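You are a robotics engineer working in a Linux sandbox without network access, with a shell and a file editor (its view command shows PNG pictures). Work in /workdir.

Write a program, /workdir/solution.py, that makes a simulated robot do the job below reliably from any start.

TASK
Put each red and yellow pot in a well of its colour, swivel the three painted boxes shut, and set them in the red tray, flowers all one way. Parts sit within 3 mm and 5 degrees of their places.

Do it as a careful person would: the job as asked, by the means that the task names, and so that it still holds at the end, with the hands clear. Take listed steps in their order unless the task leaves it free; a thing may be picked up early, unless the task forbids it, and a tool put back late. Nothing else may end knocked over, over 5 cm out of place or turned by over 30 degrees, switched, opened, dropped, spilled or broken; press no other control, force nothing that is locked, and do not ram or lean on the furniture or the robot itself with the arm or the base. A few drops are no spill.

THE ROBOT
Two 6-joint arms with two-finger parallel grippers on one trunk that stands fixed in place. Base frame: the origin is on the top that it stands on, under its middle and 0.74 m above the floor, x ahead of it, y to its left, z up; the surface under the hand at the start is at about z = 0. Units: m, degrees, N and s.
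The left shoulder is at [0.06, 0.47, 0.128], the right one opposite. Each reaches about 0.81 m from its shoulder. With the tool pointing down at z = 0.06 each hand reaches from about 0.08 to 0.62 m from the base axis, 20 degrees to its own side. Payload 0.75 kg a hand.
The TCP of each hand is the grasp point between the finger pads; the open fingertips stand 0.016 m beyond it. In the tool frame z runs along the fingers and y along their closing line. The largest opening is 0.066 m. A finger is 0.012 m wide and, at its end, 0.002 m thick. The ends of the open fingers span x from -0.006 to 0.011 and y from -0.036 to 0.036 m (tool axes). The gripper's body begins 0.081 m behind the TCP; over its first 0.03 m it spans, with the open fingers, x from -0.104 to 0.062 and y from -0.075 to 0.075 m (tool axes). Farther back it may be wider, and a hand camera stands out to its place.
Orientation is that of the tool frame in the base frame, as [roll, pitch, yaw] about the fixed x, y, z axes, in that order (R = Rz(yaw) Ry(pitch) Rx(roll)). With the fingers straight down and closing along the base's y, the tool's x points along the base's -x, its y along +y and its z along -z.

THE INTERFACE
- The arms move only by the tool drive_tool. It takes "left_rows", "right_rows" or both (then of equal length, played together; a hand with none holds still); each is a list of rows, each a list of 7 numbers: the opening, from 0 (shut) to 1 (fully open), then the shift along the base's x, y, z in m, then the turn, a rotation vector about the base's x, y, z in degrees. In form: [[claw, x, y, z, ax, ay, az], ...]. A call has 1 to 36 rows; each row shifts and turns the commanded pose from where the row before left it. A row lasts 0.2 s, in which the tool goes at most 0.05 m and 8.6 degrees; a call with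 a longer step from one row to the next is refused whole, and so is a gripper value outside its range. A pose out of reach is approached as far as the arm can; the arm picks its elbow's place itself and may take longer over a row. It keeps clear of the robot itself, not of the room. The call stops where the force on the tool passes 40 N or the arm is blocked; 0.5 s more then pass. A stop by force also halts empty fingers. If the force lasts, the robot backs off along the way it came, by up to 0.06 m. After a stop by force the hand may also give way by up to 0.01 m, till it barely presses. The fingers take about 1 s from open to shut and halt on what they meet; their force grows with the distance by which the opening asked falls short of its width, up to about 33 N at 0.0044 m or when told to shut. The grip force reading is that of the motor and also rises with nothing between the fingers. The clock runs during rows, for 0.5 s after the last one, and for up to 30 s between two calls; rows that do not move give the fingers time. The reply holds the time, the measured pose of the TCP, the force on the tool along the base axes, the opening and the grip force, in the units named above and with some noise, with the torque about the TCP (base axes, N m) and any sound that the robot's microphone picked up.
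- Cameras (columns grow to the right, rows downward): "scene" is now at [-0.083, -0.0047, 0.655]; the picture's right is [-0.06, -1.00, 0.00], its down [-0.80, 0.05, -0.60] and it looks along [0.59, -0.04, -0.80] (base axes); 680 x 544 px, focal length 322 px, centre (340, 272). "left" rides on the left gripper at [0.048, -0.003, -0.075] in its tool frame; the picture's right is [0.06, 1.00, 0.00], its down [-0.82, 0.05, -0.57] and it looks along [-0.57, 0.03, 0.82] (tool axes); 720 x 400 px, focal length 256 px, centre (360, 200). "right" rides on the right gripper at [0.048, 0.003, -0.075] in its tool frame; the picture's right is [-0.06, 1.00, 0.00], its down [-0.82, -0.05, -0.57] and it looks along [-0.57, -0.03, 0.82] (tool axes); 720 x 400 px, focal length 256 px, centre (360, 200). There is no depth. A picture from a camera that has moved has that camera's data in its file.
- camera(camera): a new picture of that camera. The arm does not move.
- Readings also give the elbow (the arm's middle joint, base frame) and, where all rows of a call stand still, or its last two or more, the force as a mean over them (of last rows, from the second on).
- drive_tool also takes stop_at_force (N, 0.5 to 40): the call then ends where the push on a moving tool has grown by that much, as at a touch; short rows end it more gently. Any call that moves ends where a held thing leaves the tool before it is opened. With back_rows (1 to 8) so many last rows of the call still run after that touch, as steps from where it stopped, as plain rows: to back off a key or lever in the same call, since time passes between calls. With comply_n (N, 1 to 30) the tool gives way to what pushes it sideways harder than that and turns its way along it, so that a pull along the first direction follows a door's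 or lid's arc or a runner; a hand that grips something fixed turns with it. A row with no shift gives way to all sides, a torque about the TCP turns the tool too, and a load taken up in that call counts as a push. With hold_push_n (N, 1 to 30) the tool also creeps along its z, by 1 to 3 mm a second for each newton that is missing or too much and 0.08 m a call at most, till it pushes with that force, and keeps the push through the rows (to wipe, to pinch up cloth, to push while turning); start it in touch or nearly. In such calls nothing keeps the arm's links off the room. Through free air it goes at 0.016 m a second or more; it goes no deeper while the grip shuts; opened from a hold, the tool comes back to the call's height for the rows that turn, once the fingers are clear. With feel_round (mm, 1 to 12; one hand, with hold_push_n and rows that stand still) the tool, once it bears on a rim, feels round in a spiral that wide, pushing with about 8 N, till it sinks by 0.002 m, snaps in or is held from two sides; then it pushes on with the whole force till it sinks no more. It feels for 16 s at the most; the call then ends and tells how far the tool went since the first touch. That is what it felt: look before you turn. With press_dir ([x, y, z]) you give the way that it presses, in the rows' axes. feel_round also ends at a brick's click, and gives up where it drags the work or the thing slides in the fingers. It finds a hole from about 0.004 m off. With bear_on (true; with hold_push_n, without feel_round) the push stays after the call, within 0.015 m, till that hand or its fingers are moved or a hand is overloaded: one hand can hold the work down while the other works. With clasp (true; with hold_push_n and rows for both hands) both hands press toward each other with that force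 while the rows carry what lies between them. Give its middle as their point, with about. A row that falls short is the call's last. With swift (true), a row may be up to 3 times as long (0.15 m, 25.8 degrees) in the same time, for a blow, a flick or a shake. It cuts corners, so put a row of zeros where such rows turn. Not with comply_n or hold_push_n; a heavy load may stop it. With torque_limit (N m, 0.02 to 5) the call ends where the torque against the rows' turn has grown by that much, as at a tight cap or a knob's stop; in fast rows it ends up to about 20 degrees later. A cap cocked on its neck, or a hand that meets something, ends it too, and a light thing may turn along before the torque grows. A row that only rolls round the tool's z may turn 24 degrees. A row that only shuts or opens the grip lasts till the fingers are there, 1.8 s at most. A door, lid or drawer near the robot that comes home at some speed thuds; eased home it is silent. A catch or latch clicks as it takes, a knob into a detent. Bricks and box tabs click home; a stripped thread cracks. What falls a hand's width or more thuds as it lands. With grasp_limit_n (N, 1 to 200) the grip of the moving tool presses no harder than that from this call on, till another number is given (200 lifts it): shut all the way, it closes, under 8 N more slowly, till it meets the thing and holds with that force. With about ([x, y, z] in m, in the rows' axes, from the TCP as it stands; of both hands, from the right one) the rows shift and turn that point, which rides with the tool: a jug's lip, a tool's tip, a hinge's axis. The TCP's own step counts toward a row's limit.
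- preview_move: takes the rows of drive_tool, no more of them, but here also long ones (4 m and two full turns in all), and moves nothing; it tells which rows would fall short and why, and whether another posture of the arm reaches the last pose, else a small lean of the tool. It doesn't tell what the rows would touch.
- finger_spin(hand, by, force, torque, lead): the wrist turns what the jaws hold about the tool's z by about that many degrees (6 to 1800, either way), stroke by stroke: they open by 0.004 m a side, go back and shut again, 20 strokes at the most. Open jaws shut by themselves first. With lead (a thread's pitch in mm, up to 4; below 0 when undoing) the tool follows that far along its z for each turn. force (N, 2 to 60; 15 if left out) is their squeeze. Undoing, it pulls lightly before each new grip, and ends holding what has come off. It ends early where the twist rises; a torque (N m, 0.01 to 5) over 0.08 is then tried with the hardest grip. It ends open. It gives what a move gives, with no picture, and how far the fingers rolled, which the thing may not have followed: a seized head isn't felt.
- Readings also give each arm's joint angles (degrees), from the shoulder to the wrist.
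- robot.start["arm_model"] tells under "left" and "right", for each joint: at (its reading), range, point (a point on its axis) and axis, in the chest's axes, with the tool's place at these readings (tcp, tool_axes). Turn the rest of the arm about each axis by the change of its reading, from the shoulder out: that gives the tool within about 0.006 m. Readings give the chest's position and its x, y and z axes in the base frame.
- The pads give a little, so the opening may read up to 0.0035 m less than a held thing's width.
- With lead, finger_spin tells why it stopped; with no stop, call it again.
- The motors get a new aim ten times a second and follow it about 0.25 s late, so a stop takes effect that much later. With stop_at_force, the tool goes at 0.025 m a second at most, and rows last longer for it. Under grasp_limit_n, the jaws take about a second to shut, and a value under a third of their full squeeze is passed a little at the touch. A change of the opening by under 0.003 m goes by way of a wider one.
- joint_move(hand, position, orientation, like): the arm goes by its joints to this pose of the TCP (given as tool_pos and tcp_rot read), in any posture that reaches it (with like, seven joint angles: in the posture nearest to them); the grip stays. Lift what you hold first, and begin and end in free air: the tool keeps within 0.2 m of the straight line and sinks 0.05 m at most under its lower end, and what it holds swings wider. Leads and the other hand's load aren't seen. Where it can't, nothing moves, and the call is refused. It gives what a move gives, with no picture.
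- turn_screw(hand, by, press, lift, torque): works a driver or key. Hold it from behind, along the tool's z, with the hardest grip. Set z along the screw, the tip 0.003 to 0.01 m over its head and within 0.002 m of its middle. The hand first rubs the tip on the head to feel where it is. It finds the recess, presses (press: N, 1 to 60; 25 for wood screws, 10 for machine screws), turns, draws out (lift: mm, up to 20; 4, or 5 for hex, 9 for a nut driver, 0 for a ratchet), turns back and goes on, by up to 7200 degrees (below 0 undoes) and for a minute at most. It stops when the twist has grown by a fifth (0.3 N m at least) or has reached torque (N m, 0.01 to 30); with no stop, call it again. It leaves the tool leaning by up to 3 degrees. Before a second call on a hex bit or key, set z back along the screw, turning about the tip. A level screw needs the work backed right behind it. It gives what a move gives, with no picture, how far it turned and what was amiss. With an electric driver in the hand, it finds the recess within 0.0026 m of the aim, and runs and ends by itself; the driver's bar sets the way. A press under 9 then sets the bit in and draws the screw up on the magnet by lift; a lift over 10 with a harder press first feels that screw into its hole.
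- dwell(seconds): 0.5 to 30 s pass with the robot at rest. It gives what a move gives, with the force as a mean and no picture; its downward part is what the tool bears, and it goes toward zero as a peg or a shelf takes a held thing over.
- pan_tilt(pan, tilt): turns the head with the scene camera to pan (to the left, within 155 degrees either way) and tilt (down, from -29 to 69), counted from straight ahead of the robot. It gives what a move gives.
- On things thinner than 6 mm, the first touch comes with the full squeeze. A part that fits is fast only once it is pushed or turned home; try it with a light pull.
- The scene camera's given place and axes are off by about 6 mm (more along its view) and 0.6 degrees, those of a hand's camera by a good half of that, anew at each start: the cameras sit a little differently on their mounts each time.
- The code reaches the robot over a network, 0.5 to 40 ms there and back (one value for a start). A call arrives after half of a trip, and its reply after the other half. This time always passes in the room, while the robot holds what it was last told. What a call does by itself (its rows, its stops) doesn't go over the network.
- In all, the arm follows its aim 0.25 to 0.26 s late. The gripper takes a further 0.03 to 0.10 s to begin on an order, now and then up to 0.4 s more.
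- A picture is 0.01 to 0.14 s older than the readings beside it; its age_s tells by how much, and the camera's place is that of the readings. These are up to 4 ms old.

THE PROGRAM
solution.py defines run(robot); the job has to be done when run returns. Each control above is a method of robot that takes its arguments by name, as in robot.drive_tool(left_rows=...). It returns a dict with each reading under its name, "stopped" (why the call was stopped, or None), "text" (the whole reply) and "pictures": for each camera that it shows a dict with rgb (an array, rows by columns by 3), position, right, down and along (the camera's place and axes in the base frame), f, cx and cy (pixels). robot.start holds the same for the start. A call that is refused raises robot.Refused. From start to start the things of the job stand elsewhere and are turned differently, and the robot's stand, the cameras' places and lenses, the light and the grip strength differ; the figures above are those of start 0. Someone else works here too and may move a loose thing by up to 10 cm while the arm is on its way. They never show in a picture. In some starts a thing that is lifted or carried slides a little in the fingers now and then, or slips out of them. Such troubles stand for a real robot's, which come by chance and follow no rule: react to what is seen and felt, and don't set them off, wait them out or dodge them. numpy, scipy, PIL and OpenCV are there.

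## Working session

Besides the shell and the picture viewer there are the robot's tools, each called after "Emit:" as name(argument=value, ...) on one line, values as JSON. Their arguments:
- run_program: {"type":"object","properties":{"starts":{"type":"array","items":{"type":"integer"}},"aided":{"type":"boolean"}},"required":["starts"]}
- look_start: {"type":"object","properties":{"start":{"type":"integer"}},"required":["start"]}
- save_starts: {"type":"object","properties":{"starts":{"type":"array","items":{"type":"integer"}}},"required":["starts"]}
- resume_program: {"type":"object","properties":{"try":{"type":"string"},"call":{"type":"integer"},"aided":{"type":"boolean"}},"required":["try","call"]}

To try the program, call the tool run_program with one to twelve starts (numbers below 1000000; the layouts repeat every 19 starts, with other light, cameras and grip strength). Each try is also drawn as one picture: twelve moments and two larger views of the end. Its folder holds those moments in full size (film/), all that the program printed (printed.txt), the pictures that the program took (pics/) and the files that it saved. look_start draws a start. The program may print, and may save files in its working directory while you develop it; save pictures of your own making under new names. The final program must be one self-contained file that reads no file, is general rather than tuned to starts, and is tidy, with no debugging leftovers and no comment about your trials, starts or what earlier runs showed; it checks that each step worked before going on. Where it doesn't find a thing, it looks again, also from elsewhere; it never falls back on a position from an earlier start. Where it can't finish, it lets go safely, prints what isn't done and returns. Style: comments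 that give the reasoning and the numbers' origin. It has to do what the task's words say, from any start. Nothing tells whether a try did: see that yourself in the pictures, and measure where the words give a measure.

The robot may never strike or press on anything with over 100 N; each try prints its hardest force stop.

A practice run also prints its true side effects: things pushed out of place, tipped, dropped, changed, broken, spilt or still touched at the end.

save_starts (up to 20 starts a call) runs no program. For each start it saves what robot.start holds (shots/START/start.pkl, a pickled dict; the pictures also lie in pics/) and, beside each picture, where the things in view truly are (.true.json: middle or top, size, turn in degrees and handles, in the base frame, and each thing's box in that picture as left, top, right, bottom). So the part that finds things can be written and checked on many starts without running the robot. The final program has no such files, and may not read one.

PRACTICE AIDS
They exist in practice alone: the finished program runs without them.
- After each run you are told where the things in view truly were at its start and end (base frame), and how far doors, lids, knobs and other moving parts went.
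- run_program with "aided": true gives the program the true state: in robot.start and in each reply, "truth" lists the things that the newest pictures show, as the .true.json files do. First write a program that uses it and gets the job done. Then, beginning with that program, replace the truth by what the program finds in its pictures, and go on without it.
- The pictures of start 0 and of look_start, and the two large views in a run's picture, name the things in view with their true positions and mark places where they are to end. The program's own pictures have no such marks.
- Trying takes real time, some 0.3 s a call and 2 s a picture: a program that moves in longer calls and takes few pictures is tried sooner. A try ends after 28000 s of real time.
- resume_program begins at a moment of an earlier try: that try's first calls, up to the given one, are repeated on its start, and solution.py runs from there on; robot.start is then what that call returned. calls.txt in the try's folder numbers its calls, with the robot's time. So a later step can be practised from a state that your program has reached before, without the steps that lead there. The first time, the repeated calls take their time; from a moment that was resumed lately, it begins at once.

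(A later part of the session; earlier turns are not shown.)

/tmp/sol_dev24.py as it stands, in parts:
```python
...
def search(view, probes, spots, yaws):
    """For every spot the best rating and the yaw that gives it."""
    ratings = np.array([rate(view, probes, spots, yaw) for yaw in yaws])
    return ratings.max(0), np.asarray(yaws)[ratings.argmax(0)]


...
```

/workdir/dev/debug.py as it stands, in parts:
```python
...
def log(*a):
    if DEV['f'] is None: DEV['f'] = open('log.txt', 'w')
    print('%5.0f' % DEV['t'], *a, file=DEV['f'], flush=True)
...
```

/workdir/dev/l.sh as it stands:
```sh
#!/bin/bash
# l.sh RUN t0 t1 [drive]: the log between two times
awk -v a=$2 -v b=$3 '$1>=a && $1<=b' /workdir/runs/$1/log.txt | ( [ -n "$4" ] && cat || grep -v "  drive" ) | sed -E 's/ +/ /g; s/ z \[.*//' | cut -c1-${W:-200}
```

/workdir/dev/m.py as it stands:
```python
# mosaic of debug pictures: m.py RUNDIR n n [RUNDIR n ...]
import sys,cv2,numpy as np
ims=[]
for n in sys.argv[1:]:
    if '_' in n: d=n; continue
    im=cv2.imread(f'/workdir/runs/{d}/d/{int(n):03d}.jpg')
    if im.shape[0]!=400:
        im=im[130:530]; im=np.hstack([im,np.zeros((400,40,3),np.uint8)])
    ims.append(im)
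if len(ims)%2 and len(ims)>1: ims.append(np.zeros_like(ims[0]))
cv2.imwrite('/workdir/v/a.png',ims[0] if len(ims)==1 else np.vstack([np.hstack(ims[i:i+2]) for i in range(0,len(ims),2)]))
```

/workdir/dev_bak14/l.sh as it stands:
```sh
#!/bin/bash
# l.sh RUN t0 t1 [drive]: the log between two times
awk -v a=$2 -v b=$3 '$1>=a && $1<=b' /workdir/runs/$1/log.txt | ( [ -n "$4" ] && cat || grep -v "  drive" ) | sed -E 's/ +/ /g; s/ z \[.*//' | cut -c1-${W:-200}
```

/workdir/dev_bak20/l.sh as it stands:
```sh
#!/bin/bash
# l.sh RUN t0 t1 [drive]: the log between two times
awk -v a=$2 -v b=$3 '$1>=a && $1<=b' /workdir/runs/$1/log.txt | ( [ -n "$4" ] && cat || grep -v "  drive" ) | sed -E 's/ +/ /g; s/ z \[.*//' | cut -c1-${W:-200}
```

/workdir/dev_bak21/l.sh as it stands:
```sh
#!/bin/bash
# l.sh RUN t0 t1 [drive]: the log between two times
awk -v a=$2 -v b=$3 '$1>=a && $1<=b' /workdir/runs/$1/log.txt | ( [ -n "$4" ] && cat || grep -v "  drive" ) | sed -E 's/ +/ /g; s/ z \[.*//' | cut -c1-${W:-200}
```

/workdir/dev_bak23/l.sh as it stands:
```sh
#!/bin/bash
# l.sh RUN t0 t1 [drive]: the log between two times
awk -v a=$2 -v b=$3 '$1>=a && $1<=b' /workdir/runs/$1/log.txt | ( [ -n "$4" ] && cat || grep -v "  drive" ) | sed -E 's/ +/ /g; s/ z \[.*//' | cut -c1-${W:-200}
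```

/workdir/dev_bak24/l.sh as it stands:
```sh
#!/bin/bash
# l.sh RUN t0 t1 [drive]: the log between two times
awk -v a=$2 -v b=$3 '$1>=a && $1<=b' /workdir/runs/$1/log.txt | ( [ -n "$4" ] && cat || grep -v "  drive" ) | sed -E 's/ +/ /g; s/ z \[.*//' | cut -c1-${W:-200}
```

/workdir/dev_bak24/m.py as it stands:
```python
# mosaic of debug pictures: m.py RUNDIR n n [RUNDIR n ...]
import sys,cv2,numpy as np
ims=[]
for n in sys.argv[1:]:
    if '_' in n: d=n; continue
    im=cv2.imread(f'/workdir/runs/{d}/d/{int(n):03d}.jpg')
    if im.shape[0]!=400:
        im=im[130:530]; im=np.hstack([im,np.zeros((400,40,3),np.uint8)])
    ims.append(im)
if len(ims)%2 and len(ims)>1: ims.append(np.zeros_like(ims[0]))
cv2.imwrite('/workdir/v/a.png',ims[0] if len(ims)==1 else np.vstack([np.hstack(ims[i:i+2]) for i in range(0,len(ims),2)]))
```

```bash
cd /workdir/dev; cat plan.py
```

```text
# ---- Planning ----

HOVER = 0.06            # the first look is from this far above a grip, where a whole box is in view
SHUT = np.radians(2.0)  # a lid counts as shut within this; the task allows 5 degrees
YAWS = np.radians(np.arange(0, 360, 15))
# Where the closed fingers bear on an opened lid: 75 mm from the pivot, at the lid's middle height.
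PUSH = np.array([0.030, BOX_HALF[1] + 0.007, 0.030])


class Grip:
    """How a hand takes a thing: the point that its axis passes through, its yaw from the thing's, its lean,
    its opening on the way down, and its lean on letting go. Grips of one family carry the thing alike."""

    def __init__(self, point, yaw, lean, opening, cost, family, release=None):
        self.point, self.yaw, self.lean, self.opening = np.array(point), yaw, np.radians(lean), opening
        self.release = self.lean if release is None else np.radians(release)
        self.cost, self.family = cost + 0.012 * abs(lean), family

    def pose(self, thing, lean=None):
        R = attitude(thing.yaw + self.yaw, self.lean if lean is None else lean)
        return thing.world(self.point) + 0.0035 * R[:, 2], R        # the pads reach past the point


# A pot is held round its belly, from any side. A box is held across its width, above the tray's rim
# and best a little toward the camera, which then sees the near end and the tray beyond it.
POT_GRIPS = [Grip((0, 0, POT_H / 2), yaw, lean, opening, cost, lean)
             for yaw in YAWS for lean in (0, 12, 24, 34) for opening, cost in ((0.048, 0.0), (0.041, 0.25))]
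# To turn a pot, the hand leans both ways as far as its body stays 20 mm clear of the table. A lying pot
# rights itself from 30 degrees on, so a smaller lean will do where room is short.
INVERTED_GRIPS = [Grip((0, 0, POT_H / 2), yaw, lean, 0.048, 0.0, (yaw, lean), release)
                  for yaw in YAWS for lean, release in ((-35, 50), (46, -38))]
LYING_GRIPS = [Grip((0, 0, POT_R), yaw, lean, 0.052, cost, (yaw, lean), release)
               for yaw, lean, release, cost in ((0.0, -38, 46, 0.0), (0.0, -15, 46, 0.5),
                                                (np.pi, 50, -35, 0.0), (np.pi, 25, -35, 0.5))]
BOX_GRIPS = [Grip((x * np.cos(yaw), 0, z), yaw, lean, opening, a + b + c, (yaw, lean))
             for yaw in (0.0, np.pi) for lean in (0, 10, -10, 20, -20, 32, -32)
             for x, a in ((-0.014, 0.0), (0.0, 0.1), (0.014, 0.15), (-0.028, 0.3))
             for z, b in ((0.0175, 0.0), (0.0235, 0.3)) for opening, c in ((0.063, 0.0), (0.056, 0.2))]


class Move:
    """An arm takes a thing to a target, which may be given relative to an anchor: a box or the tray."""

    def __init__(self, merit, arm, thing, grip, target, anchor):
        self.merit, self.arm, self.thing, self.grip, self.target, self.anchor = merit, arm, thing, grip, target, anchor


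def push_path(box, yaw, lean):
    """Poses of the closed fingers, from beside the lid round its arc. The box turns along by
    about a seventh of the way, so the arc goes on beyond shut."""
    R = attitude(yaw, lean)
    angles = np.linspace(box.lid, -0.08 - 0.07 * box.lid, 4 + int(box.lid / 0.11))
    points = [swivel(PUSH + [0, 0.012, 0], box.lid)] + [swivel(PUSH, angle) for angle in angles]
    return [(box.world(point) + 0.008 * R[:, 2], R) for point in points]


def sweep(lid):
    """Points that a lid and the fingers behind it pass through in shutting."""
    rim = np.array([(0.052, -0.025), (0.052, 0.0), (0.052, 0.025), (0.0, 0.025), (0.03, 0.05)])
    rim = np.c_[rim, np.full(len(rim), BOX_TOP + 0.003)]
    return np.vstack([swivel(rim, angle) for angle in np.linspace(-0.3, lid, 3 + int(max(lid, 0) / 0.2))])


class Planner:
    """Chooses the hand, grip and places that leave the most room."""

    def __init__(self, table, arms):
        self.table, self.arms = table, arms
        self.snags = []         # (arm, pose) where a step failed; a new try keeps away from them

    def merits(self, arm, poses, openings, blocks):
        """1 for a pose with room and reach to spare, less for tight ones, minus infinity for impossible ones."""
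        tips, turns = np.array([p for p, _ in poses]), np.array([R for _, R in poses])
        yaws = np.arctan2(-turns[:, 0, 1], turns[:, 1, 1])
        twist = np.abs(wrap(yaws - arm.polar(tips)[0]))
        stretch = arm.stretch(tips + HOVER * UP, turns)
        # The scene camera misplaces things by up to 15 mm; the hand must still reach them then.
        possible = (stretch < STRETCH - 0.018) & (twist < 2.75)
        room = np.zeros(len(poses))
        if possible.any():
            hands = np.array([hand_points(opening) for opening in np.broadcast_to(openings, len(poses))[possible]])
            hands = tips[possible, None] + hands @ turns[possible].transpose(0, 2, 1)
            room[possible] = self.table.room(hands, blocks).min(1)
        merit = np.minimum(room / 0.014, 1.0) - 8 * np.maximum(stretch - 0.55, 0) - 0.04 * twist
        for other, (tip, R) in self.snags:
            if other is arm:
                near = np.linalg.norm((tips - tip)[:, :2], axis=1) < 0.04
                merit -= 0.4 * (near & (np.abs(wrap(yaws - heading(R))) < 0.4))
        return np.where(room > 0.003, merit, -np.inf)

    @staticmethod
    def first_reachable(arm, merits, poses):
        """The best pose that the arm reaches with its wrist well bent, so that it gets there without flipping over."""
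        for k in np.argsort(-merits)[:12]:
            if merits[k] == -np.inf:
                break
            angles = [arm.solve(raised(poses[k], by)) for by in (0.0, HOVER)]
            if all(q is not None and abs(q[3]) < 1.3 and q[4] > 0.35 for q in angles):
                return k
        return None

    def grips(self, arm, thing, grips=None):
        """The best grip of each family, with its merit."""
        grips = grips or (POT_GRIPS if thing.round else BOX_GRIPS)
        poses = [grip.pose(thing) for grip in grips]
        blocks = self.table.blocks([thing, self.table.tray] if thing.on_tray else [thing])
        merits = self.merits(arm, poses, [grip.opening for grip in grips], blocks) - [grip.cost for grip in grips]
        best = []
        for family in dict.fromkeys(grip.family for grip in grips):
            k = self.first_reachable(arm, np.where([grip.family == family for grip in grips], merits, -np.inf), poses)
            if k is not None:
                best.append((merits[k], grips[k]))
        return best

    def move(self, arm, thing, grips, targets, anchor=None):
        """The best move to one of the targets, given as (cost, the thing as it shall stand), or None."""
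        blocks = self.table.blocks([thing, anchor]) + (anchor.blocks()[1:] if anchor else [])
        best = None
        for merit, grip in sorted(grips, key=lambda pair: -pair[0]) if targets else []:
            if best and best.merit >= merit + 1:
                break
            poses = [grip.pose(target, grip.release) for _, target in targets]
            merits = merit + self.merits(arm, poses, thing.width + 0.007, blocks) - [cost for cost, _ in targets]
            k = self.first_reachable(arm, merits, poses)
            if k is not None and (best is None or merits[k] > best.merit):
                best = Move(merits[k], arm, thing, grip, targets[k][1], anchor)
        return best

    def into_well(self, arm, pot, grips, box):
        """The pot's foot, which stands 5 mm out of the fingers, ends 2.5 mm down the well. The camera sees
        the box best along its length."""
        mouth = box.well(pot.colour, BOX_TOP - 0.0025)
        moves = []
        for merit, grip in grips:
            targets = [(0.15 * abs(np.sin(yaw)), pot.moved(mouth, box.yaw + yaw - grip.yaw)) for yaw in YAWS]
            moves.append(self.move(arm, pot, [(merit, grip)], targets, box))
        return best_of(moves)

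    def into_pocket(self, arm, box, grips):
        """The middle pocket comes first, as on the leaflet; the first box sets the flowers' direction."""
        tray = self.table.tray
        placed = [other for other in self.table.boxes if other is not box and other.pocket is not None]
        yaws = [yaw for yaw in (tray.yaw, tray.yaw + np.pi)
                if all(np.cos(yaw - other.yaw) > 0 for other in placed if other.seated)]
        free = [index for index in range(3) if all(other.pocket != index for other in placed)]
        targets = [(0.0 if index == 1 else 0.3, box.moved(tray.pocket(index), yaw)) for index in free for yaw in yaws]
        return self.move(arm, box, grips, targets, tray)

    def free_places(self, thing, arms, near=None, wanted=0.05, vacate=False):
        """Free places for a thing within easy reach of these arms, as targets, the best first.
        Unless it is to vacate its present place, that counts as free too."""
        blocks = self.table.blocks([] if vacate else [thing])
        low, high = (self.table.room(CELLS + z * UP, blocks) for z in (0.0, BOX_TOP + 0.003))
        spots = CELLS[::4, ::4].reshape(-1, 3)
        reach = np.array([arm.polar(spots)[1] for arm in arms])
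        # Ahead of the shoulders and between them, where the parked arms hide nothing, and well in from the edge.
        good = (spots[:, 0] > 0.07) & (np.abs(spots[:, 1]) < SHOULDER[1]) & (self.table.inland[cell_of(spots)] > 0.08)
        good &= (reach.max(0) < 0.565) & (reach.min(0) > 0.2)
        spots, reach = spots[good], reach.max(0)[good]
        near = thing.at if near is None else near
        yaws = [0.0] if thing.round else thing.yaw + YAWS
        costs = []
        for yaw in yaws:
            room = low[cell_of(spots[:, None] + thing.skin() @ rz(yaw).T)].min(1)
            if thing.lid > 0.2:
                room = np.minimum(room, 0.012 + high[cell_of(spots[:, None] + sweep(thing.lid) @ rz(yaw).T)].min(1)
                                  + 1.0 * (not thing.filled[RED] or not thing.filled[YELLOW]))
            costs.append(np.where(room > 0.018, 25 * np.maximum(wanted - room, 0) + np.linalg.norm(spots - near, axis=1)
                                  + 6 * np.maximum(reach - 0.51, 0) + 0.05 * abs(wrap(yaw - thing.yaw)), np.inf))
        costs, places = np.array(costs), []
        while len(places) < 40 and costs.min() < np.inf:
            row, k = np.unravel_index(costs.argmin(), costs.shape)
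            places.append((costs[row, k], thing.moved(spots[k], yaws[row])))
            alike = np.abs(wrap(np.array(yaws) - yaws[row])) < 0.3
            costs[np.ix_(alike, np.linalg.norm(spots - spots[k], axis=1) < 0.025)] = np.inf
        return places

    def aside(self, thing, usable=lambda arm, place: True, vacate=False):
        """A move to a free place that passes the test for some arm: the same one or, failing that, the other.
        With None for the place, the test tells whether that arm can use any place at all."""
        grips = {arm: self.grips(arm, thing) for arm in self.arms}
        for hand_over in (False, True):
            moves = []
            for arm in (arm for arm in self.arms if grips[arm]):
                taker = self.arms[1 - self.arms.index(arm)] if hand_over else arm
                if not usable(taker, None):
                    continue
                for cost, place in self.free_places(thing, {arm, taker}, vacate=vacate):
                    turns = [(cost, place.moved(place.at, yaw)) for yaw in YAWS] if thing.round else [(cost, place)]
                    move = self.move(arm, thing, grips[arm], turns)
                    if move and self.supposing(thing, place, lambda: usable(taker, place)):
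                        moves.append(move)
                        if sum(other.arm is arm for other in moves) >= 3:
                            break
            if moves:
                return best_of(moves)
        return None

    def turn_up(self, arm, pot):
        """A quarter turn that ends at a roomy place, where the next one can start."""
        grips = self.grips(arm, pot, LYING_GRIPS if pot.quarters == 1 else INVERTED_GRIPS)
        grips = sorted(grips, key=lambda pair: -pair[0])[:4]
        targets = [(cost, Pot(place.at, pot.colour, pot.quarters - 1, yaw))
                   for cost, place in self.free_places(pot, [arm], wanted=0.09)[:8] for yaw in YAWS] if grips else []
        return self.move(arm, pot, grips, targets)

    def look_down(self, thing, height):
        """The best (arm, pose) with the fingertips at this height from which a box or the tray lies across
        the picture, above the fingers, or None."""
        options, across = [], np.sin if thing is self.table.tray else np.cos
        for arm in self.arms:
            bearing, radius = arm.polar(thing.at)
            tip = thing.at + height * UP - max(radius - 0.645 + height, 0.0) * rz(bearing)[:, 0]
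            turns = [(yaw, lean) for yaw in thing.yaw + YAWS[::2] for lean in (0.0, 0.25)]
            back = 0.4 * (height - 0.085)       # the camera looks ahead past the fingertips
            poses = [(tip - (back + 0.06 * lean) * rz(yaw)[:, 0], attitude(yaw, lean)) for yaw, lean in turns]
            costs = [0.2 * abs(across(yaw - thing.yaw)) + lean for yaw, lean in turns]
            merits = self.merits(arm, poses, FULL_OPENING, self.table.blocks()) - costs
            k = self.first_reachable(arm, merits, poses)
            if k is not None:
                options.append((merits[k], arm, poses[k]))
        return max(options, key=lambda option: option[0])[1:] if options else None

    def look_at(self, spot):
        """The (arm, pose) from which most of a pot at this spot would show past the boxes, or None."""
        pot = ring(0.012, POT_H / 2, 8) + spot
        views = list(itertools.product(YAWS, (0.0, 0.06, 0.12, 0.17), (0.055, 0.08)))
        poses = [(spot + z * UP - back * rz(yaw)[:, 0], attitude(yaw, 0.25 * (back > 0.1))) for yaw, back, z in views]
        options = []
        for arm in self.arms:
            rays = np.array([tip + R @ (arm.mount - TIP) for tip, R in poses])[:, None] - pot
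            blocked = np.zeros(rays.shape[:2], bool)
            for z in (0.012, 0.019, BOX_TOP, 0.03, LID_TOP):
                crossings = (pot + rays * (z - POT_H / 2) / rays[..., 2:]) * [1, 1, 0]
                blocked |= gap_to([box.blocks()[int(z > BOX_TOP)] for box in self.table.boxes], crossings) < 0.002
            costs = 2 * blocked.mean(1) + [back for _, back, _ in views]
            merits = self.merits(arm, poses, FULL_OPENING, self.table.blocks()) - costs
            k = self.first_reachable(arm, merits, poses)
            if k is not None:
                options.append((merits[k], arm, poses[k]))
        return max(options, key=lambda option: option[0])[1:] if options else None

    def supposing(self, thing, place, question):
        """The answer to a question if the thing stood at that place."""
        things = self.table.pots if thing.round else self.table.boxes
        index = things.index(thing)
        things[index], place.pocket, place.on_tray = place, None, False
        try:
            return question()
        finally:
            things[index] = thing

    def push(self, arm, box):
        """The best (merit, arm, yaw, lean) to push a lid shut with, or None."""
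        blocks = self.table.blocks([box])
        if self.table.room(box.world(sweep(box.lid)), blocks).min() < 0.008:
            return None
        yaws, options = arm.polar(box.at)[0] + np.radians([0, 45, -45, 90, -90, 135, -135]), []
        for yaw, lean in itertools.product(yaws, np.radians([0, 15, 30])):
            path = push_path(box, yaw, lean)
            poses = path[:1] + path[1::2] + path[-1:]
            options.append((self.merits(arm, poses, 0.0, blocks).min() - 0.6 * lean, arm, yaw, lean, poses))
        for merit, arm, yaw, lean, poses in sorted(options, key=lambda option: -option[0])[:4]:
            if merit > -np.inf and all(arm.solve(pose) is not None for pose in poses):
                return merit, arm, yaw, lean
        return None


def best_of(moves):
    return max(filter(None, moves), key=lambda move: move.merit, default=None)
```

```bash
cd /workdir/dev; python3 m.py 027_start2000 60 61 63 64; cat shapes.py things.py
```

```text
# ---- The parts ----

# Dimensions of the parts in metres, measured in close pictures. A box's x runs from its yellow
# well to its red one; the lid opens counter-clockwise about the pivot, and its flower ends up at +x.
BOX_HALF = np.array([0.0494, 0.0239])
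BOX_TOP, LID_TOP = 0.0263, 0.0327
PIVOT = np.array([-0.0451, -0.0194, 0.0])
LID_OPEN = np.radians(130.0)
FLOWER = np.array([0.024, 0.0, LID_TOP])
WELL_X = {RED: 0.0229, YELLOW: -0.0229}
WELL_R, RING_R, WELL_FLOOR = 0.0198, 0.0221, 0.0025
POT_R, POT_H, MOUTH_R, RIM_R = 0.0165, 0.017, 0.0098, 0.013
TRAY_HALF = np.array([0.066, 0.108])               # x along the pockets, y across them
TRAY_TOP, POCKET_FLOOR = 0.016, 0.004
POCKET_HALF = np.array([0.0507, 0.0253])
POCKET_Y = (-0.068, 0.0, 0.068)
STRIPE_X, STRIPE_HALF = 0.0591, np.array([0.0012, 0.100])


def ring(radius, z, count, x=0.0):
    a = np.arange(count) * 2 * np.pi / count
    return np.c_[x + radius * np.cos(a), radius * np.sin(a), np.full(count, z)]


def rectangle(half, z, centre=(0.0, 0.0), corner=0.0):
    """Counter-clockwise corner points; rounded corners get three points each."""
    points = []
    for k, sign in enumerate([(1, 1), (-1, 1), (-1, -1), (1, -1)]):
        for a in (np.pi / 2 * (k + np.array([0.0, 0.5, 1.0])) if corner else [0.0]):
            points.append(centre + sign * (half - corner) + corner * np.array([np.cos(a), np.sin(a)]))
    return np.c_[points, np.full(len(points), z)]


def prism(half, low, high, corner=0.0):
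    return np.vstack([rectangle(half, low, corner=corner), rectangle(half, high, corner=corner)])


def along(polygon, spacing):
    """Points spread along a closed polygon, and the polygon's direction at each."""
    points, directions = [], []
    for a, b in zip(polygon, np.roll(polygon, -1, 0)):
        count = int(round(np.linalg.norm(b - a) / spacing))
        if count:
            points.append(a + (b - a) * ((np.arange(count) + 0.5) / count)[:, None])
            directions.append(np.tile(unit(b - a), (count, 1)))
    if not points:
        return np.zeros((0, 3)), np.zeros((0, 3))
    return np.vstack(points), np.vstack(directions)


def swivel(points, lid):
    """Points of the shut lid, carried round the pivot to the opening angle."""
    return (points - PIVOT) @ rz(lid).T + PIVOT


BODY = prism(BOX_HALF, 0.0, BOX_TOP)
LID = prism(BOX_HALF + 0.0003, BOX_TOP + 0.0003, LID_TOP, corner=0.004)
TRAY = prism(TRAY_HALF, 0.0, TRAY_TOP)
POT = np.vstack([ring(r, z, 40) for r, z in [(0.012, 0.0), (0.015, 0.003), (0.0163, 0.006), (POT_R, 0.0085),
                                             (0.0163, 0.011), (0.015, 0.0145), (RIM_R, POT_H)]])
# ---- The things of the job ----

class Thing:
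    """A part of the job: the middle of its foot, its turn about the vertical and, for a box, its lid's angle."""
    round, on_tray = False, False
    yaw_spread = 0.1        # how well its yaw is guessed before an edge fit
    handicap = 0            # by how many edge points its fit must beat a likelier guess

    def __init__(self, at, yaw=0.0, lid=0.0):
        self.at, self.yaw, self.lid = np.array(at, float), yaw, lid

    def world(self, points):
        return points @ rz(self.yaw).T + self.at

    def local(self, points):
        return (points - self.at) @ rz(self.yaw)

    def moved(self, at, yaw=None, lid=None):
        """A copy that stands elsewhere."""
        other = copy.copy(self)
        Thing.__init__(other, at, self.yaw if yaw is None else yaw, self.lid if lid is None else lid)
        return other

    def following(self, before, after):
        """This thing as it would stand if it went along with another, from before to after."""
        return self.moved(after.world(before.local(self.at)), self.yaw + after.yaw - before.yaw)

    def apart(self, other):
        return np.linalg.norm(self.at[:2] - other.at[:2])

    def clear_of(self, others, distance):
        return all(self.apart(other) > distance for other in others)

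    def facing(self, view):
        return self

    def hide_in(self, view, margin):
        for solid in self.solids():
            seen = (self.world(solid) - view.place) @ view.axes.T
            if seen[:, 2].min() > 0.02:
                pixels = view.pixel(seen)
                view.hide(pixels[hull(pixels)], margin)


class Box(Thing):
    name, width = "box", 2 * BOX_HALF[1]
    least_share = 0.5       # of its edges must fit; shadows and neighbours may spoil the rest

    def __init__(self, at, yaw=0.0, lid=0.0):
        super().__init__(at, yaw, lid)
        # Only a close look with a hand's camera makes a box count as filled, shut or seated.
        self.filled, self.shut, self.seated = {RED: False, YELLOW: False}, False, False
        self.checked = True                             # false while it is unknown what its wells hold
        self.confirmed = False                          # seen seated since a hand was last among the pockets
        self.pocket = None                              # the pocket that it is in or over
        self.on_tray = False

    def probes(self, gap):
        return box_probes(self.lid, gap)

    def edges(self, view, R, t, lid):
        return box_edges(view, R, t, lid, self.pocket is not None)

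    def solids(self):
        return [BODY, swivel(LID, self.lid)]

    def skin(self):
        """Points round its underside."""
        foot = np.vstack([along(rectangle(BOX_HALF, 0.0), 0.016)[0], rectangle(BOX_HALF, 0.0)])
        return np.vstack([foot, swivel(foot + BOX_TOP * UP, self.lid)])

    def blocks(self):
        """What the hands must keep clear of: (middle, yaw, half sizes, rounding, top)."""
        return [(self.at, self.yaw, BOX_HALF, 0.0, self.at[2] + BOX_TOP),
                (self.world(swivel(np.zeros(3), self.lid)), self.yaw + self.lid, BOX_HALF, 0.0, self.at[2] + LID_TOP)]

    def facing(self, view):
        """A shut box has the same outline both ways round; the flower tells which is right."""
        petals = ring(0.008, 0.0, 16) + FLOWER
        if self.lid < 0.15 and view.redness(self.world(petals * [-1, 1, 1])) > view.redness(self.world(petals)) + 0.05:
            return self.moved(self.at, wrap(self.yaw + np.pi))
        return self

    def well(self, colour, z):
        return self.world(np.array([WELL_X[colour], 0.0, z]))


class Tray(Thing):
    name, least_share = "tray", 0.45
    taken = ()                          # the pockets that hold a box

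    def probes(self, gap):
        return tray_probes(gap, self.taken)

    def edges(self, view, R, t, lid):
        return tray_edges(view, R, t)

    def solids(self):
        return [TRAY]

    def blocks(self):
        return [(self.at, self.yaw, TRAY_HALF, 0.0, TRAY_TOP)]

    def pocket(self, index):
        return self.world(np.array([0.0, POCKET_Y[index], POCKET_FLOOR]))


class Pot(Thing):
    """A pot that has been dropped may lie on its side (one quarter turn from upright, its mouth toward its yaw)
    or stand on its head (two)."""
    round, width, least_share = True, 2 * POT_R, 0.55

    def __init__(self, at, colour, quarters=0, yaw=0.0, in_well=False):
        super().__init__(at, yaw)
        self.colour, self.quarters, self.in_well, self.name = colour, quarters, in_well, COLOUR_NAME[colour] + " pot"
        self.middle = np.array([0.0, 0.0, POT_R if quarters == 1 else POT_H / 2])
        self.yaw_spread, self.handicap = (0.1, 6) if quarters == 1 else (1e-4, 0)

    def posed(self, points):
        return (points - [0.0, 0.0, POT_H / 2]) @ turn([0.0, self.quarters * np.pi / 2, 0.0]).T + self.middle

    def probes(self, gap):
        return pot_probes(self.colour)

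    def edges(self, view, R, t, lid):
        return pot_edges(view, R, t, self)

    def solids(self):
        return [self.posed(POT)]

    def skin(self):
        return ring(POT_R, 0.0, 10)

    def blocks(self):
        return [(self.at, 0.0, np.zeros(2), POT_R, self.at[2] + 2 * self.middle[2])]
```

View /workdir/v/a.png

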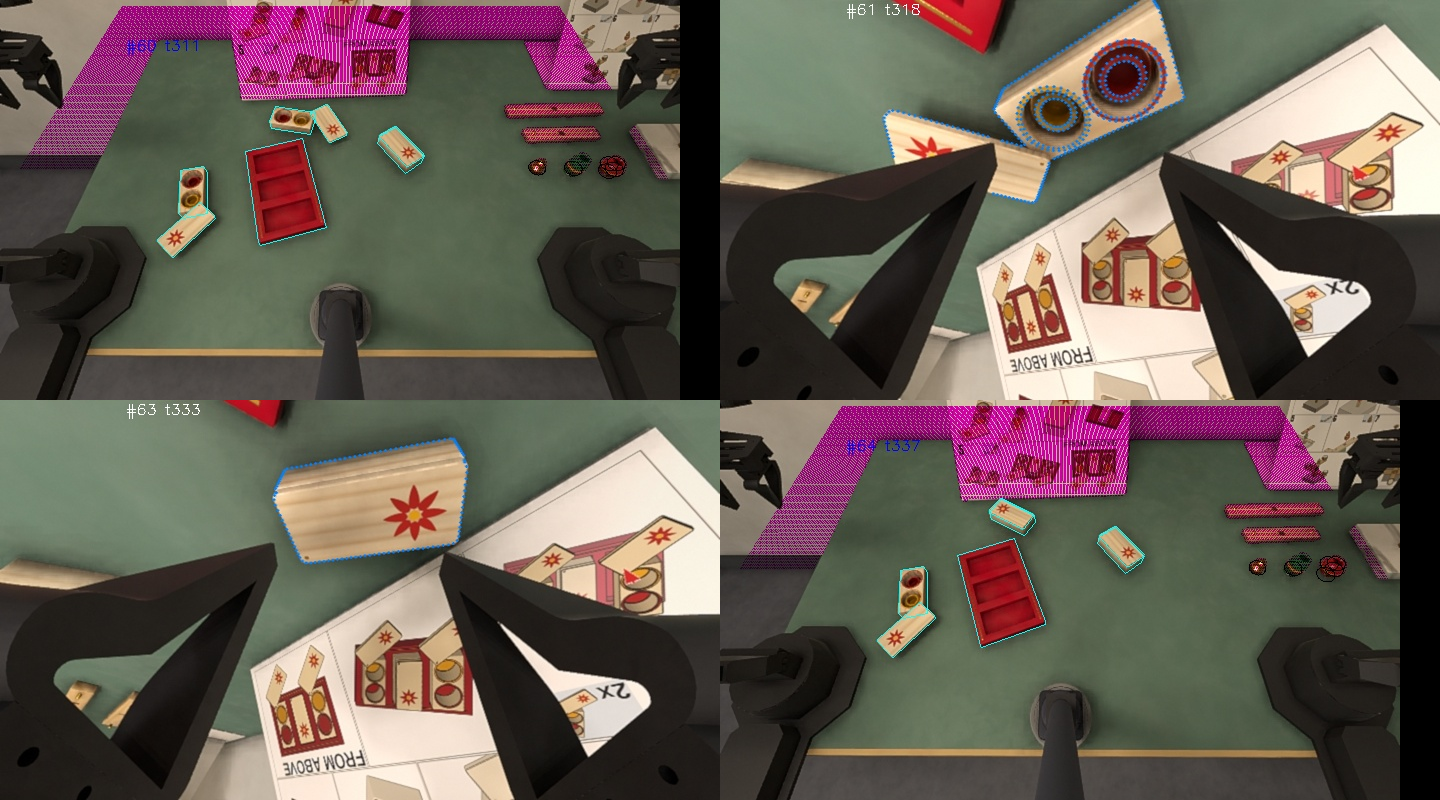

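```bash
cd /workdir/runs; cat > /tmp/traymove.py <<'E'
import re,glob,sys,collections
cnt=collections.Counter(); tot=collections.Counter()
for d in sorted(sum([glob.glob(p) for p in sys.argv[1:]],[])):
    last=None; step=None; rim=0
    for l in open(d+'/log.txt'):
        m=re.search(r'^ *(\d+) STEP (\w+)',l)
        if m: step=m.group(2); t=m.group(1); rim=0
        if 'ON RIM' in l: rim+=1
        m=re.search(r'SURVEY.* t\((-?\d+),(-?\d+),(-?\d+)',l)
        if m:
            c=[int(x) for x in m.groups()]
            if last and step:
                tot[step]+=1
                dd=((c[0]-last[0])**2+(c[1]-last[1])**2)**.5; da=(c[2]-last[2]+90)%180-90
                if dd>2.5 or abs(da)>=2: print(d,t,step,'rim',rim,round(dd,1),da); cnt[step]+=1
            last=c
print(cnt,tot)
E
python3 /tmp/traymove.py '021*' '023*' '024*' '025*' '027*'
```

```text
021_start1004 465 seat rim 0 4.0 0
021_start1005 466 seat rim 1 2.8 0
021_start1007 332 seat rim 0 97.0 -23
021_start1011 248 fill rim 0 3.0 0
023_start1012 457 seat rim 0 3.2 0
023_start1012 502 seat rim 0 3.2 0
023_start1015 586 seat rim 0 47.1 7
023_start1018 507 seat rim 0 4.5 1
023_start1020 424 seat rim 0 2.8 0
023_start1024 501 seat rim 0 3.2 0
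024_start1037 412 seat rim 1 3.6 0
024_start1037 463 seat rim 0 5.8 1
024_start1038 502 seat rim 5 15.0 -1
024_start1038 614 seat rim 0 3.0 0
025_start1038 788 seat rim 0 3.0 0
027_start2000 311 shut rim 0 8.5 5
027_start2003 416 seat rim 0 4.0 0
027_start2003 639 seat rim 1 4.1 0
Counter({'seat': 16, 'fill': 1, 'shut': 1}) Counter({'fill': 324, 'seat': 167, 'look_over': 166, 'shut': 159, 'calibrate': 107, 'carry_aside': 83, 'hunt': 30, 'look_into': 5})
```

```bash
cd /workdir/dev; ./l.sh 027_start2003 500 680 | cut -c1-170
```

```text
 502 fit #94 box share 0.99 n 113 [263.6 6.3 31.6 0.9 -1.1 0.1 -0.1 0.4 0.4 0.2]
 502 offset [3.1 4.2 0.9] -1.0
 503 fit #95 box share 0.97 n 111 [262. 4. 31.5 1. 0.2 0.2 -0.1 0.2 0.2 0.2]
 506 fit #96 box share 0.92 n 97 [262.1 3.9 31.2 1.2 -0.1 0.2 -0.2 0.1 0.1 0.1]
 509 gripped box 0.0468 [ 0.1 -1.3 -0.6] [-13.8 0. 13.5]
 509 travel left [387.4 83.3 67.1] yaw 18 room 0.016
 516 fit #97 hold box share 0.32 n 31 [-0.2 0.2 -0.1 -0.1 0.5 0.1 0.6]
 516 fit #97 tray share 0.54 n 100 [389.9 156.4 17.5 0. 0.1 0.1 -0.1 0.2 0.4 0. ]
 516 offset [-1.4 0.3 -0.3] -0.0
 518 fit #98 hold box share 0.71 n 68 [-0. 0.9 0.1 -0.4 0.1 0.7 1.3]
 518 fit #98 tray share 0.78 n 71 [390.2 156. 17.5 0. -0.5 -0. 0.2 0.2 0.3 0.1]
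 526 dip [ 0. 0.4 0. 0.1 -0.4 0.1] 1.1
 526 dipped [-0.4 1.3 12.6]
 526 fit #99 hold box share 0.85 n 82 [ 0. 0.1 0. 0. -0.2 0.1 1.4]
 526 corners [12.7 13. 12.9 12.7]
 526 ON RIM
 529 fit #100 hold box share 0.76 n 73 [-0. 0. -0. -0.2 0.1 -0. 1.4]
 529 fit #100 tray-L share 0.77 n 76 [390.3 154.7 17.7 0. 4.1 -0. 0. 0.2 0.6 0.1]
 540 dip [-0. 0.2 -0.2 0. -0. -0. ] 1.2
 540 dipped [-0.6 1.3 16.1]
 540 fit #101 hold box share 0.85 n 82 [ 0. 0. 0. 0.2 -0.2 0. 1.4]
 540 corners [16.3 16.6 16.2 15.8]
 540 ON RIM
 542 fit #102 hold box share 0.85 n 82 [-0. -0. -0. 0. 0. 0. 1.4]
 542 fit #102 tray share 0.67 n 65 [390.5 155.7 17.5 0. -3.7 -0.1 0.4 0.1 0.3 0.1]
 552 dip [-0. 0.3 0.1 0. -0.4 0.1] 1.0
 552 dipped [ 0.6 1. 12.6]
 552 fit #103 hold box share 0.83 n 80 [-0. 0. -0. -0. -0.2 -0. 1.4]
 552 corners [16.3 16.6 16.8 16.5]
 552 ON RIM
 555 fit #104 hold box share 0.79 n 76 [-0. 0. 0.1 -0.2 -0. 0. 1.4]
 555 fit #104 tray share 0.78 n 75 [390.3 155.6 17.5 0. -0.2 0.1 0.2 0.1 0.3 0.1]
 566 dip [-0. 0.7 -0.3 0. 0.5 -0. ] 1.3
 566 dipped [-1. 0.1 12.6]
 566 fit #105 hold box share 0.81 n 78 [ 0. -0. -0.1 0.1 -0. -0. 1.4]
 566 corners [16.3 16. 16.3 16.6]
 566 ON RIM
 568 fit #106 hold box share 0.83 n 80 [ 0. -0. 0. 0. 0. -0. 1.4]
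 568 fit #106 tray-L share 0.72 n 69 [390.4 154.6 17.8 0. 3. -0. -0. 0.2 0.6 0.1]
 578 dip [ 0. 0. 0. -0. -0.3 0. ] 1.1
 578 dipped [-0.5 2. 15.4]
 578 fit #107 hold box share 0.88 n 84 [-0. -0.2 -0.6 0.1 0.5 -0.2 1.5]
 578 corners [20. 19.2 19.1 19.9]
 578 ON RIM
 580 fit #108 hold box share 0.86 n 83 [ 0. 0.1 0.6 0.2 -0.4 0.2 1.4]
 580 fit #108 tray share 0.73 n 99 [390.6 154.6 17.8 0. -0.1 -0. -0.1 0.2 0.4 0. ]
 590 dip [-0. 0.1 -0. 0. -0. -0.2] 1.1
 590 dipped [-1.4 0.2 15.2]
 590 fit #109 hold box share 0.84 n 81 [ 0.1 -0.1 -0.1 0.1 1.2 -0. 1.3]
 590 corners [18.9 19.7 19.2 18.5]
 590 ON RIM
 592 TROUBLE the box does not enter its pocket 
 592 travel left [273.6 11.8 38.4] yaw -148 room 0.016
 599 fit #110 hold box share 0.84 n 81 [-0. -0.1 0.1 0.1 0. 0.1 1.3]
 602 lowered [ 0.5 -0.1 7.7]
 602 travel left [239.5 7.9 38.5] yaw -148 room 0.016
 604 fit #111 hold box share 0.82 n 80 [-0. 0. 0. 0.1 -0. 0.1 1.4]
 607 lowered [ 0.2 -1. 7.4]
 607 travel left [223.5 39.9 38.5] yaw -148 room 0.016
 609 fit #112 hold box share 0.84 n 82 [ 0. 0.1 -0.2 0.3 -0.2 0. 1.4]
 612 lowered [ 0.9 -0.8 7.2]
 612 travel left [241.9 1.2 38.3] yaw -178 room 0.016
 615 fit #113 hold box share 0.79 n 77 [ 0. 0.1 0.1 0.1 -0.3 0.1 1.5]
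 618 lowered [ 1.1 -0.9 7.5]
 619 lowered [-11.1 -7.5 7.7]
 622 travel left [260. 470.2 250. ] yaw -0 room 0.016
 630 SURVEY #114 cpu 96 b(391,156,-162,l1RYST|1.00 0.94) b(371,221,-162,l-0RYST|1.00 0.81) b(228,-1,1,l0RYS|1.00 0.91) t(391,156,18|0.00 0.00)
 630 STEP look_over left 
 630 travel left [374.4 150.3 130. ] yaw 18 room 0.016
 635 fit #115 tray share 0.64 n 265 [389.8 156.5 17.7 0. -6.8 0.2 0.2 0.4 0.4 0. ]
 635 offset [-1.3 0.1 6.8] -0.0
 635 fit #115 box share 0.96 n 91 [ 390.3 155.8 -162.3 0.8 -0.7 -0.2 0.1 1.1 2.1 0.7]
 635 seat check [0.6 0.7 1. 0.9] [-0.3 0.2 0.8] share 0.96 lid 0.8
 635 fit #115 box share 0.95 n 73 [ 370.7 220.7 -162.3 -0. -2.3 0.6 -0.2 0.9 1.4 0.7]
 635 seat check [2.3 1.5 1.3 2.1] [ 0. -1.1 1.8] share 0.95 lid -0.0
 635 travel left [260. 470.2 250. ] yaw -0 room 0.016
 639 SURVEY #116 cpu 99 b(391,156,-162,l1RYST|1.00 0.94) b(371,221,-162,l-0RYST|1.00 0.81) b(228,-1,1,l0RYS|1.00 0.90) t(391,156,18|0.00 0.00)
 639 STEP seat left box (228,-1)->(412,91) merit 0.95 grip x-14 z18 yaw 0 lean 0 open 63
 639 travel left [214. -0.8 74. ] yaw 1 room 0.016
 647 fit #117 box share 0.81 n 92 [229.5 2. 1.5 0.3 -7. 0.1 0.2 0.3 0.3 0.3]
 647 offset [1.7 2.6 2.2] 1.0
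 648 fit #118 box share 0.84 n 95 [228.4 0.1 1.9 0.4 -0.2 0. 0.2 0.1 0.2 0.2]
 650 fit #119 box share 0.80 n 84 [228.9 0.1 1.9 0.4 -0.2 0.1 0.3 0.1 0.1 0.2]
 652 gripped box 0.0473 [-0.1 0.6 -1.1] [-14.2 -0. 12.8]
 652 travel left [437. 99.2 66.7] yaw -162 room 0.016
 659 fit #120 hold box share 0.80 n 74 [ 0.3 -0. -0.4 0.2 0.2 0.2 0.5]
 659 fit #120 tray share 0.92 n 158 [390.9 153.6 18.2 0. -0.2 -0.1 0.4 0.3 0.6 0. ]
 659 offset [-0.5 -2.4 -0. ] 0.0
 661 fit #121 hold box share 0.89 n 85 [-0.1 0.2 0.2 0.4 -0. -0.1 0.3]
 661 fit #121 tray share 0.88 n 37 [391.6 154.6 18.2 0. -1.2 -0.1 -0.5 0.3 0.5 0.2]
 669 dip [-0. 0.1 0.7 0.2 -0.7 0. ] 1.2
 669 dipped [ 0.8 0.2 12.4]
 669 fit #122 hold box share 0.92 n 87 [-0. -0. -0. 0.1 0. -0. 0.3]
 669 corners [13.9 13.5 13.4 13.9]
 669 ON RIM
 672 fit #123 hold box share 0.87 n 83 [ 0. -0. 0. 0.2 0. -0. 0.2]
 672 fit #123 tray share 0.94 n 46 [392.1 154.8 18.2 0. -0.7 0. 0.1 0.2 0.4 0.2]
```

```bash
cd /workdir/runs; cat > /tmp/lfits.py <<'E'
import re,glob,sys,collections
for d in sorted(sum([glob.glob(p) for p in sys.argv[1:]],[])):
    L=[l for l in open(d+'/log.txt') if '  drive' not in l]
    step=None
    for i,l in enumerate(L):
        m=re.search(r'STEP (\w+)',l)
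        if m: step=m.group(1)
        if '-L share' in l:
            first='offset' in L[i+1]
            load='hold' in L[i-1]
            print(d,step,'first' if first else 'AGAIN','load' if load else '',re.sub(' +',' ',l.strip())[:110])
E
python3 /tmp/lfits.py '021*' '023*' '024*' '025*' '027*'
```

```text
021_start1000 fill AGAIN load 270 fit #40 box-L share 0.67 n 61 [149. 192.2 13.2 131.5 2.6 -0.6 -0.9 0.2 0.2 0.2]
021_start1001 seat AGAIN load 497 fit #101 tray-L share 0.78 n 29 [369.8 15. -44. 0. 0.1 0. -0. 0.4 0.2 0.2]
023_start1015 seat AGAIN load 604 fit #118 tray-L share 0.35 n 22 [411.4 139.7 26.1 0. 4.6 0.1 -0. 0.6 1.6 0.5]
023_start1018 seat first load 526 fit #101 tray-L share 0.85 n 17 [353.7 57.6 57. 0. -1.9 -0. -0.1 1.7 1. 1. ]
023_start1022 seat AGAIN load 485 fit #91 tray-L share 0.89 n 115 [327.8 78. 86.1 0. 4. -0. -0.2 0.3 0.2 0.1]
023_start1024 fill AGAIN  64 fit #12 red pot-L share 0.94 n 66 [ 266. -248. 0.1 0. 0.6 0.1 0.1 0.2 0.2 0. ]
024_start1038 seat AGAIN load 539 fit #91 tray-L share 0.47 n 17 [339.5 23.5 4.8 0. 5.9 -0. -0.1 0.7 8. 0.1]
024_start1038 seat AGAIN load 549 fit #93 tray-L share 0.53 n 24 [343.5 30.1 4.7 0. 3.7 -0. -0. 0.5 0.6 0.4]
024_start1038 seat AGAIN load 558 fit #95 tray-L share 0.65 n 22 [341.4 35.3 4.6 0. -0.9 0. 0. 2.8 1.7 0.4]
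024_start1039 seat AGAIN load 502 fit #97 tray-L share 0.76 n 25 [359.1 2.4 -44.8 0. -0.9 0. -0. 0.6 0.4 0.3]
027_start2003 seat AGAIN load 529 fit #100 tray-L share 0.77 n 76 [390.3 154.7 17.7 0. 4.1 -0. 0. 0.2 0.6 0.1]
027_start2003 seat AGAIN load 568 fit #106 tray-L share 0.72 n 69 [390.4 154.6 17.8 0. 3. -0. -0. 0.2 0.6 0.1]
027_start2004 seat AGAIN load 516 fit #95 tray-L share 0.80 n 28 [342.7 104.2 15.3 0. -1.7 0.1 0.1 0.5 0.2 0.3]
```

```bash
cd /workdir/dev; ./l.sh 023_start1022 465 510 | cut -c1-170; echo; ./l.sh 021_start1000 255 290 | cut -c1-170; cat t_hand.py; cat debug.py
```

```text
 466 gripped box 0.0471 [ 0.1 -1.4 1.2] [-10.6 -0. 17.3]
 466 travel right [260.8 65.5 67. ] yaw 86 room 0.016
 474 fit #88 hold box share 0.93 n 88 [ 0.2 0. -0. 0.2 0. 0.4 -0.1]
 474 fit #88 tray share 0.94 n 196 [327.1 82.1 86.5 0. 0.3 -0. 0.2 0.5 0.3 0.1]
 474 offset [-2.5 7.2 -0.1] -0.0
 476 fit #89 hold box share 0.95 n 91 [-0. 0. -0.2 0. 0.3 -0. -0. ]
 476 fit #89 tray share 0.91 n 91 [328.7 77.2 86.1 0. -1.3 -0.2 -0. 0.3 0.1 0.1]
 482 dip [ 0. 0. 0.3 -0.1 -0.4 0. ] 0.8
 482 dipped [ 2. 0.9 12.3]
 482 ON RIM
 482 fit #90 hold box share 0.93 n 89 [-0. 0. 0. 0. -0.1 0. -0. ]
 485 fit #91 hold box share 0.93 n 89 [ 0. -0. -0. -0. 0. -0. -0.]
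 485 fit #91 tray-L share 0.89 n 115 [327.8 78. 86.1 0. 4. -0. -0.2 0.3 0.2 0.1]
 492 dip [ 0. 0.7 -0.1 0. 0.3 0.1] 0.9
 492 dipped [ 0.8 -0.6 8.3]
 493 lowered [0.2 1.8 5.1]
 493 ON RIM
 493 fit #92 hold box share 0.72 n 69 [-0.1 0. 0.1 -0. -0.1 0. -0. ]
 496 fit #93 hold box share 0.94 n 89 [ 0.1 -0. -0.1 0.1 0.1 -0. -0. ]
 496 fit #93 tray share 0.90 n 120 [326.8 78.2 86.1 0. -0.6 0.5 0.1 0.4 0.2 0.1]
 503 dip [ 0. 0.1 0. -0.1 -0.3 0. ] 1.1
 503 dipped [-0.6 -0.6 16.1]
 503 ON RIM
 503 fit #94 hold box share 0.95 n 91 [-0. 0. 0. -0. 0. 0. -0.]
 505 fit #95 hold box share 0.97 n 93 [ 0. -0. 0. 0. -0. -0. 0.]
 505 fit #95 tray share 0.93 n 97 [327.1 77.4 86. 0. -0.3 -0. -0.2 0.3 0.2 0.1]
 509 dip [-0. 0.7 -0.2 -0. -0.4 -0.1] 1.1
 509 dipped [-3.1 0.7 11.4]
 509 ON RIM
 509 fit #96 hold box share 0.78 n 74 [-0.3 -0. -0. -0.2 -2.7 0. -0. ]

 268 fit #39 hold yellow pot share 0.90 n 54 [ 0.6 -0.3 1.6 -0.7 -0.7 0. 0. ]
 268 fit #39 box share 0.83 n 161 [148.9 183.6 12.5 129.9 4.1 0.4 0.1 0.2 0.1 0.2]
 268 offset [ 3.7 -6.6 -3.1] 1.0
 270 fit #40 hold yellow pot share 0.85 n 51 [ 1.1 0.3 -1.7 1. 0.7 -0. 0. ]
 270 fit #40 box-L share 0.67 n 61 [149. 192.2 13.2 131.5 2.6 -0.6 -0.9 0.2 0.2 0.2]
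 274 lowered [-0.3 0.3 3.3]
 278 fit #41 box share 0.84 n 201 [149.1 186.9 12.4 130.2 -2.5 0.2 0.1 0.1 0.1 0.1]
 278 fit #41 yellow pot share 1.00 n 48 [127.3 183.8 -0. 0. 0.2 0.4 -0.3 0.7 0.7 0. ]
 278 in well [ 0.1 2.4 -0.2] 0.4975524528842851
 278 travel right [ 260. -470. 250.] yaw -0 room 0.016
 286 SURVEY #42 cpu 97 b(147,190,12,l129RY|0.99 0.73) b(370,267,141,l131R|0.97 0.74) b(612,-231,140,l130RY|0.84 0.64) y(450,-42|0.98 0.97) t(324,23,6|0.00 0.00)
 286 STEP fill left yellow pot (450,-42)->(388,252) merit 0.75 grip x0 z8 yaw 330 lean 34 open 48
 286 travel left [451.7 -42.7 65.6] yaw -30 room 0.016
import sys,json,os,re,glob; os.chdir('/tmp'); exec(open('/workdir/solution.py').read())
class Rb: pass
_A={}
def hand(run,n):
    """arm and view as they were at picture n"""
    r=pickle.load(open(f'/workdir/runs/{run}/d/{int(n):03d}.pkl','rb')); pic=dict(r['pic'],rgb=cv2.imdecode(r['png'],1))
    if r['side'] not in _A:
        rb=Rb(); rb.start=pickle.load(open('/workdir/shots/0/start.pkl','rb')); _A[r['side']]=Arm(rb,r['side'])
    a=copy.copy(_A[r['side']]); a.q,a.error,a.doubt,a.opening,a.mount,a.optics=r['q'],r['error'].copy(),r['doubt'],r['opening'],r['mount'],r['optics']; a.shift=np.zeros(3)
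    tip,R=a.pose(); a.shift=r['place']-(tip+R@(a.mount-TIP))
    v=View(pic,r['place'],r['axes'])
    for side in (-1,1): v.hide(v.pixel((finger_outline(a.opening,side)-a.mount)@a.optics.T),4)
    os.makedirs('d',exist_ok=True); DEV['n']=int(n); DEV['im']=np.ascontiguousarray(pic['rgb'][...,::-1]).copy(); DEV['name']='/tmp/d/%03d'%int(n)
    return a,v,r
def fits(run):
    for l in open(f'/workdir/runs/{run}/log.txt'):
        m=re.match(r'\s*\d+\s+fit #(\d+) (.*) share (\S+) n (\d+) \[(.*)\]',l)
        if m: yield int(m[1]),m[2],float(m[3]),int(m[4]),np.array(m[5].split(),float)
import os
np.set_printoptions(precision=1, suppress=True, linewidth=200)
DEV = dict(n=0, t=0.0, f=None, im=None, cpu=time.process_time())
def log(*a):
    if DEV['f'] is None: DEV['f'] = open('log.txt', 'w')
    print('%5.0f' % DEV['t'], *a, file=DEV['f'], flush=True)
def dev_start(robot):
    os.makedirs('d', exist_ok=True)
    for name in ('drive_tool', 'dwell'):
        def wrapped(f=getattr(robot, name), **k):
            r = f(**k); DEV['t'] = r['t']; return r
        try: setattr(robot, name, wrapped)
        except Exception as e: print(e)
def dev_picture(arm, view, picture):
    DEV['n'] += 1; DEV['im'] = np.ascontiguousarray(picture['rgb'][..., ::-1]).copy(); DEV['name'] = 'd/%03d' % DEV['n']
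    cv2.imwrite(DEV['name'] + '.jpg', DEV['im'])
    pickle.dump(dict(png=cv2.imencode('.png', picture['rgb'])[1], pic={k: v for k, v in picture.items() if k != 'rgb'}, place=view.place, axes=view.axes, side=arm.side, q=arm.q, error=arm.error, doubt=arm.doubt, opening=arm.opening, mount=arm.mount, optics=arm.optics,
                     hold=arm.hold if arm.load else None, load=arm.load and (arm.load.name, arm.load.lid)), open(DEV['name'] + '.pkl', 'wb'))
def dev_fit(name, view, edges, pose, fit, x):
    log('  fit #%d' % DEV['n'], name, 'share %.2f n %d' % (fit.share, fit.found), x)
    R, t, lid = pose(fit.x)
    for kind, pts, w, ol in edges(view, R, t, lid):
        for u in view.pixel((swivel(pts, lid) if ol else pts) @ R.T + t):
            if np.abs(u).max() < 2000 and view.labels(u) != HIDDEN: cv2.circle(DEV['im'], tuple(int(v) for v in np.rint(u * 16)), 14, (255, 0, 255) if 'hold' in name else (255, 128, 0), -1, cv2.LINE_AA, 4)
    cv2.putText(DEV['im'], '#%d t%.0f' % (DEV['n'], DEV['t']), (125, 14), 0, 0.5, (255, 255, 255)); cv2.imwrite(DEV['name'] + '.jpg', DEV['im'])
def dev_survey(view, table, picture):
    DEV['n'] += 1; im = np.ascontiguousarray(picture['rgb'][..., ::-1]).copy()
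    for z, c in ((0, (255, 0, 255)),):
        u = np.rint(view.project(CELLS[table.clear[z] == 0])).astype(int); u = u[(u[:, 0] >= 0) & (u[:, 0] < im.shape[1]) & (u[:, 1] >= 0) & (u[:, 1] < im.shape[0])]; im[u[:, 1], u[:, 0], 1] = 0
    for t in table.things() + table.doubtful:
        for s in t.solids():
            p = view.project(t.world(s)); cv2.polylines(im, [np.rint(p[hull(p)]).astype('i4')], True, (0, 0, 0) if t in table.doubtful else (255, 255, 0), 1)
    cv2.putText(im, '#%d t%.0f' % (DEV['n'], DEV['t']), (125, 180), 0, 0.5, (255, 0, 0)); cv2.imwrite('d/%03d.jpg' % DEV['n'], im)
    pickle.dump(dict(png=cv2.imencode('.png', picture['rgb'])[1], pic={k: v for k, v in picture.items() if k != 'rgb'}, side='scene',
        boxes=[(b.at, b.yaw, b.lid, dict(b.filled), b.shut, b.seated) for b in table.boxes]), open('d/%03d.pkl' % DEV['n'], 'wb'))
    log('SURVEY #%d cpu %.0f' % (DEV['n'], time.process_time() - DEV['cpu']), ' '.join('%s(%.0f,%.0f%s|%.2f %.2f)' % (t.name[0], *t.at[:2] * 1000, '' if t.round else ',%.0f' % np.degrees(t.yaw) + (',l%.0f%s%s%s%s' % (np.degrees(t.lid), 'R' * int(t.filled[RED]), 'Y' * int(t.filled[YELLOW]), 'S' * int(t.shut), 'T' * int(t.seated)) if t.name == 'box' else ''), getattr(t, 'rating', 0), getattr(t, 'share', 0)) for t in table.things()))
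def describe(step):
    m = step[1]
    if isinstance(m, Move): return '%s %s %s (%.0f,%.0f)->(%.0f,%.0f) merit %.2f grip x%.0f z%.0f yaw %.0f lean %.0f open %.0f' % (step[0].__name__, m.arm.side, m.thing.name, *m.thing.at[:2] * 1000, *m.target.at[:2] * 1000, m.merit, m.grip.point[0] * 1000, m.grip.point[2] * 1000, np.degrees(m.grip.yaw), np.degrees(m.grip.lean), m.grip.opening * 1000)
    return step[0].__name__ + ' ' + ' '.join(getattr(a, 'side', None) or (str(a.at[:2] * 1000) if hasattr(a, 'at') else str(np.round(a, 2)) if isinstance(a, (float, np.ndarray)) else '') for a in step[1:])
def dev_step(step): log('STEP', describe(step))
SABOTAGE = {}
DEV['rng'] = np.random.default_rng(sum(map(ord, os.getcwd())) * 7919)
def dev_sabotage(arm, rows):
    """open the jaws for a moment in the middle of a carry"""
    kind = arm.load and ('pot' if arm.load.round else 'box')
    if not kind or len(rows) < 12 or DEV['rng'].random() > SABOTAGE.get(kind, 0) or DEV.get('drops', 0) >= SABOTAGE.get('most', 3): return rows
    DEV['drops'] = DEV.get('drops', 0) + 1
    k = int(DEV['rng'].integers(2, len(rows) - 4)); rest = np.array(rows[k + 3:])
    log('SABOTAGE', kind, k, len(rows)); wide = min((arm.load.width + 0.012) / FULL_OPENING, 1.0)
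    p, R = arm.chain.forward(arm.aim)
    for r in rest[::-1]: p, R = p - r[1:4], turn(-np.radians(r[4:])) @ R
    arm.aim = arm.chain.inverse(p, R, arm.aim)
    return rows[:k] + [[wide] + r[1:] for r in rows[k:k + 3]] + [[wide] + [0.0] * 6] * 2 + [[0.0] * 7]
```

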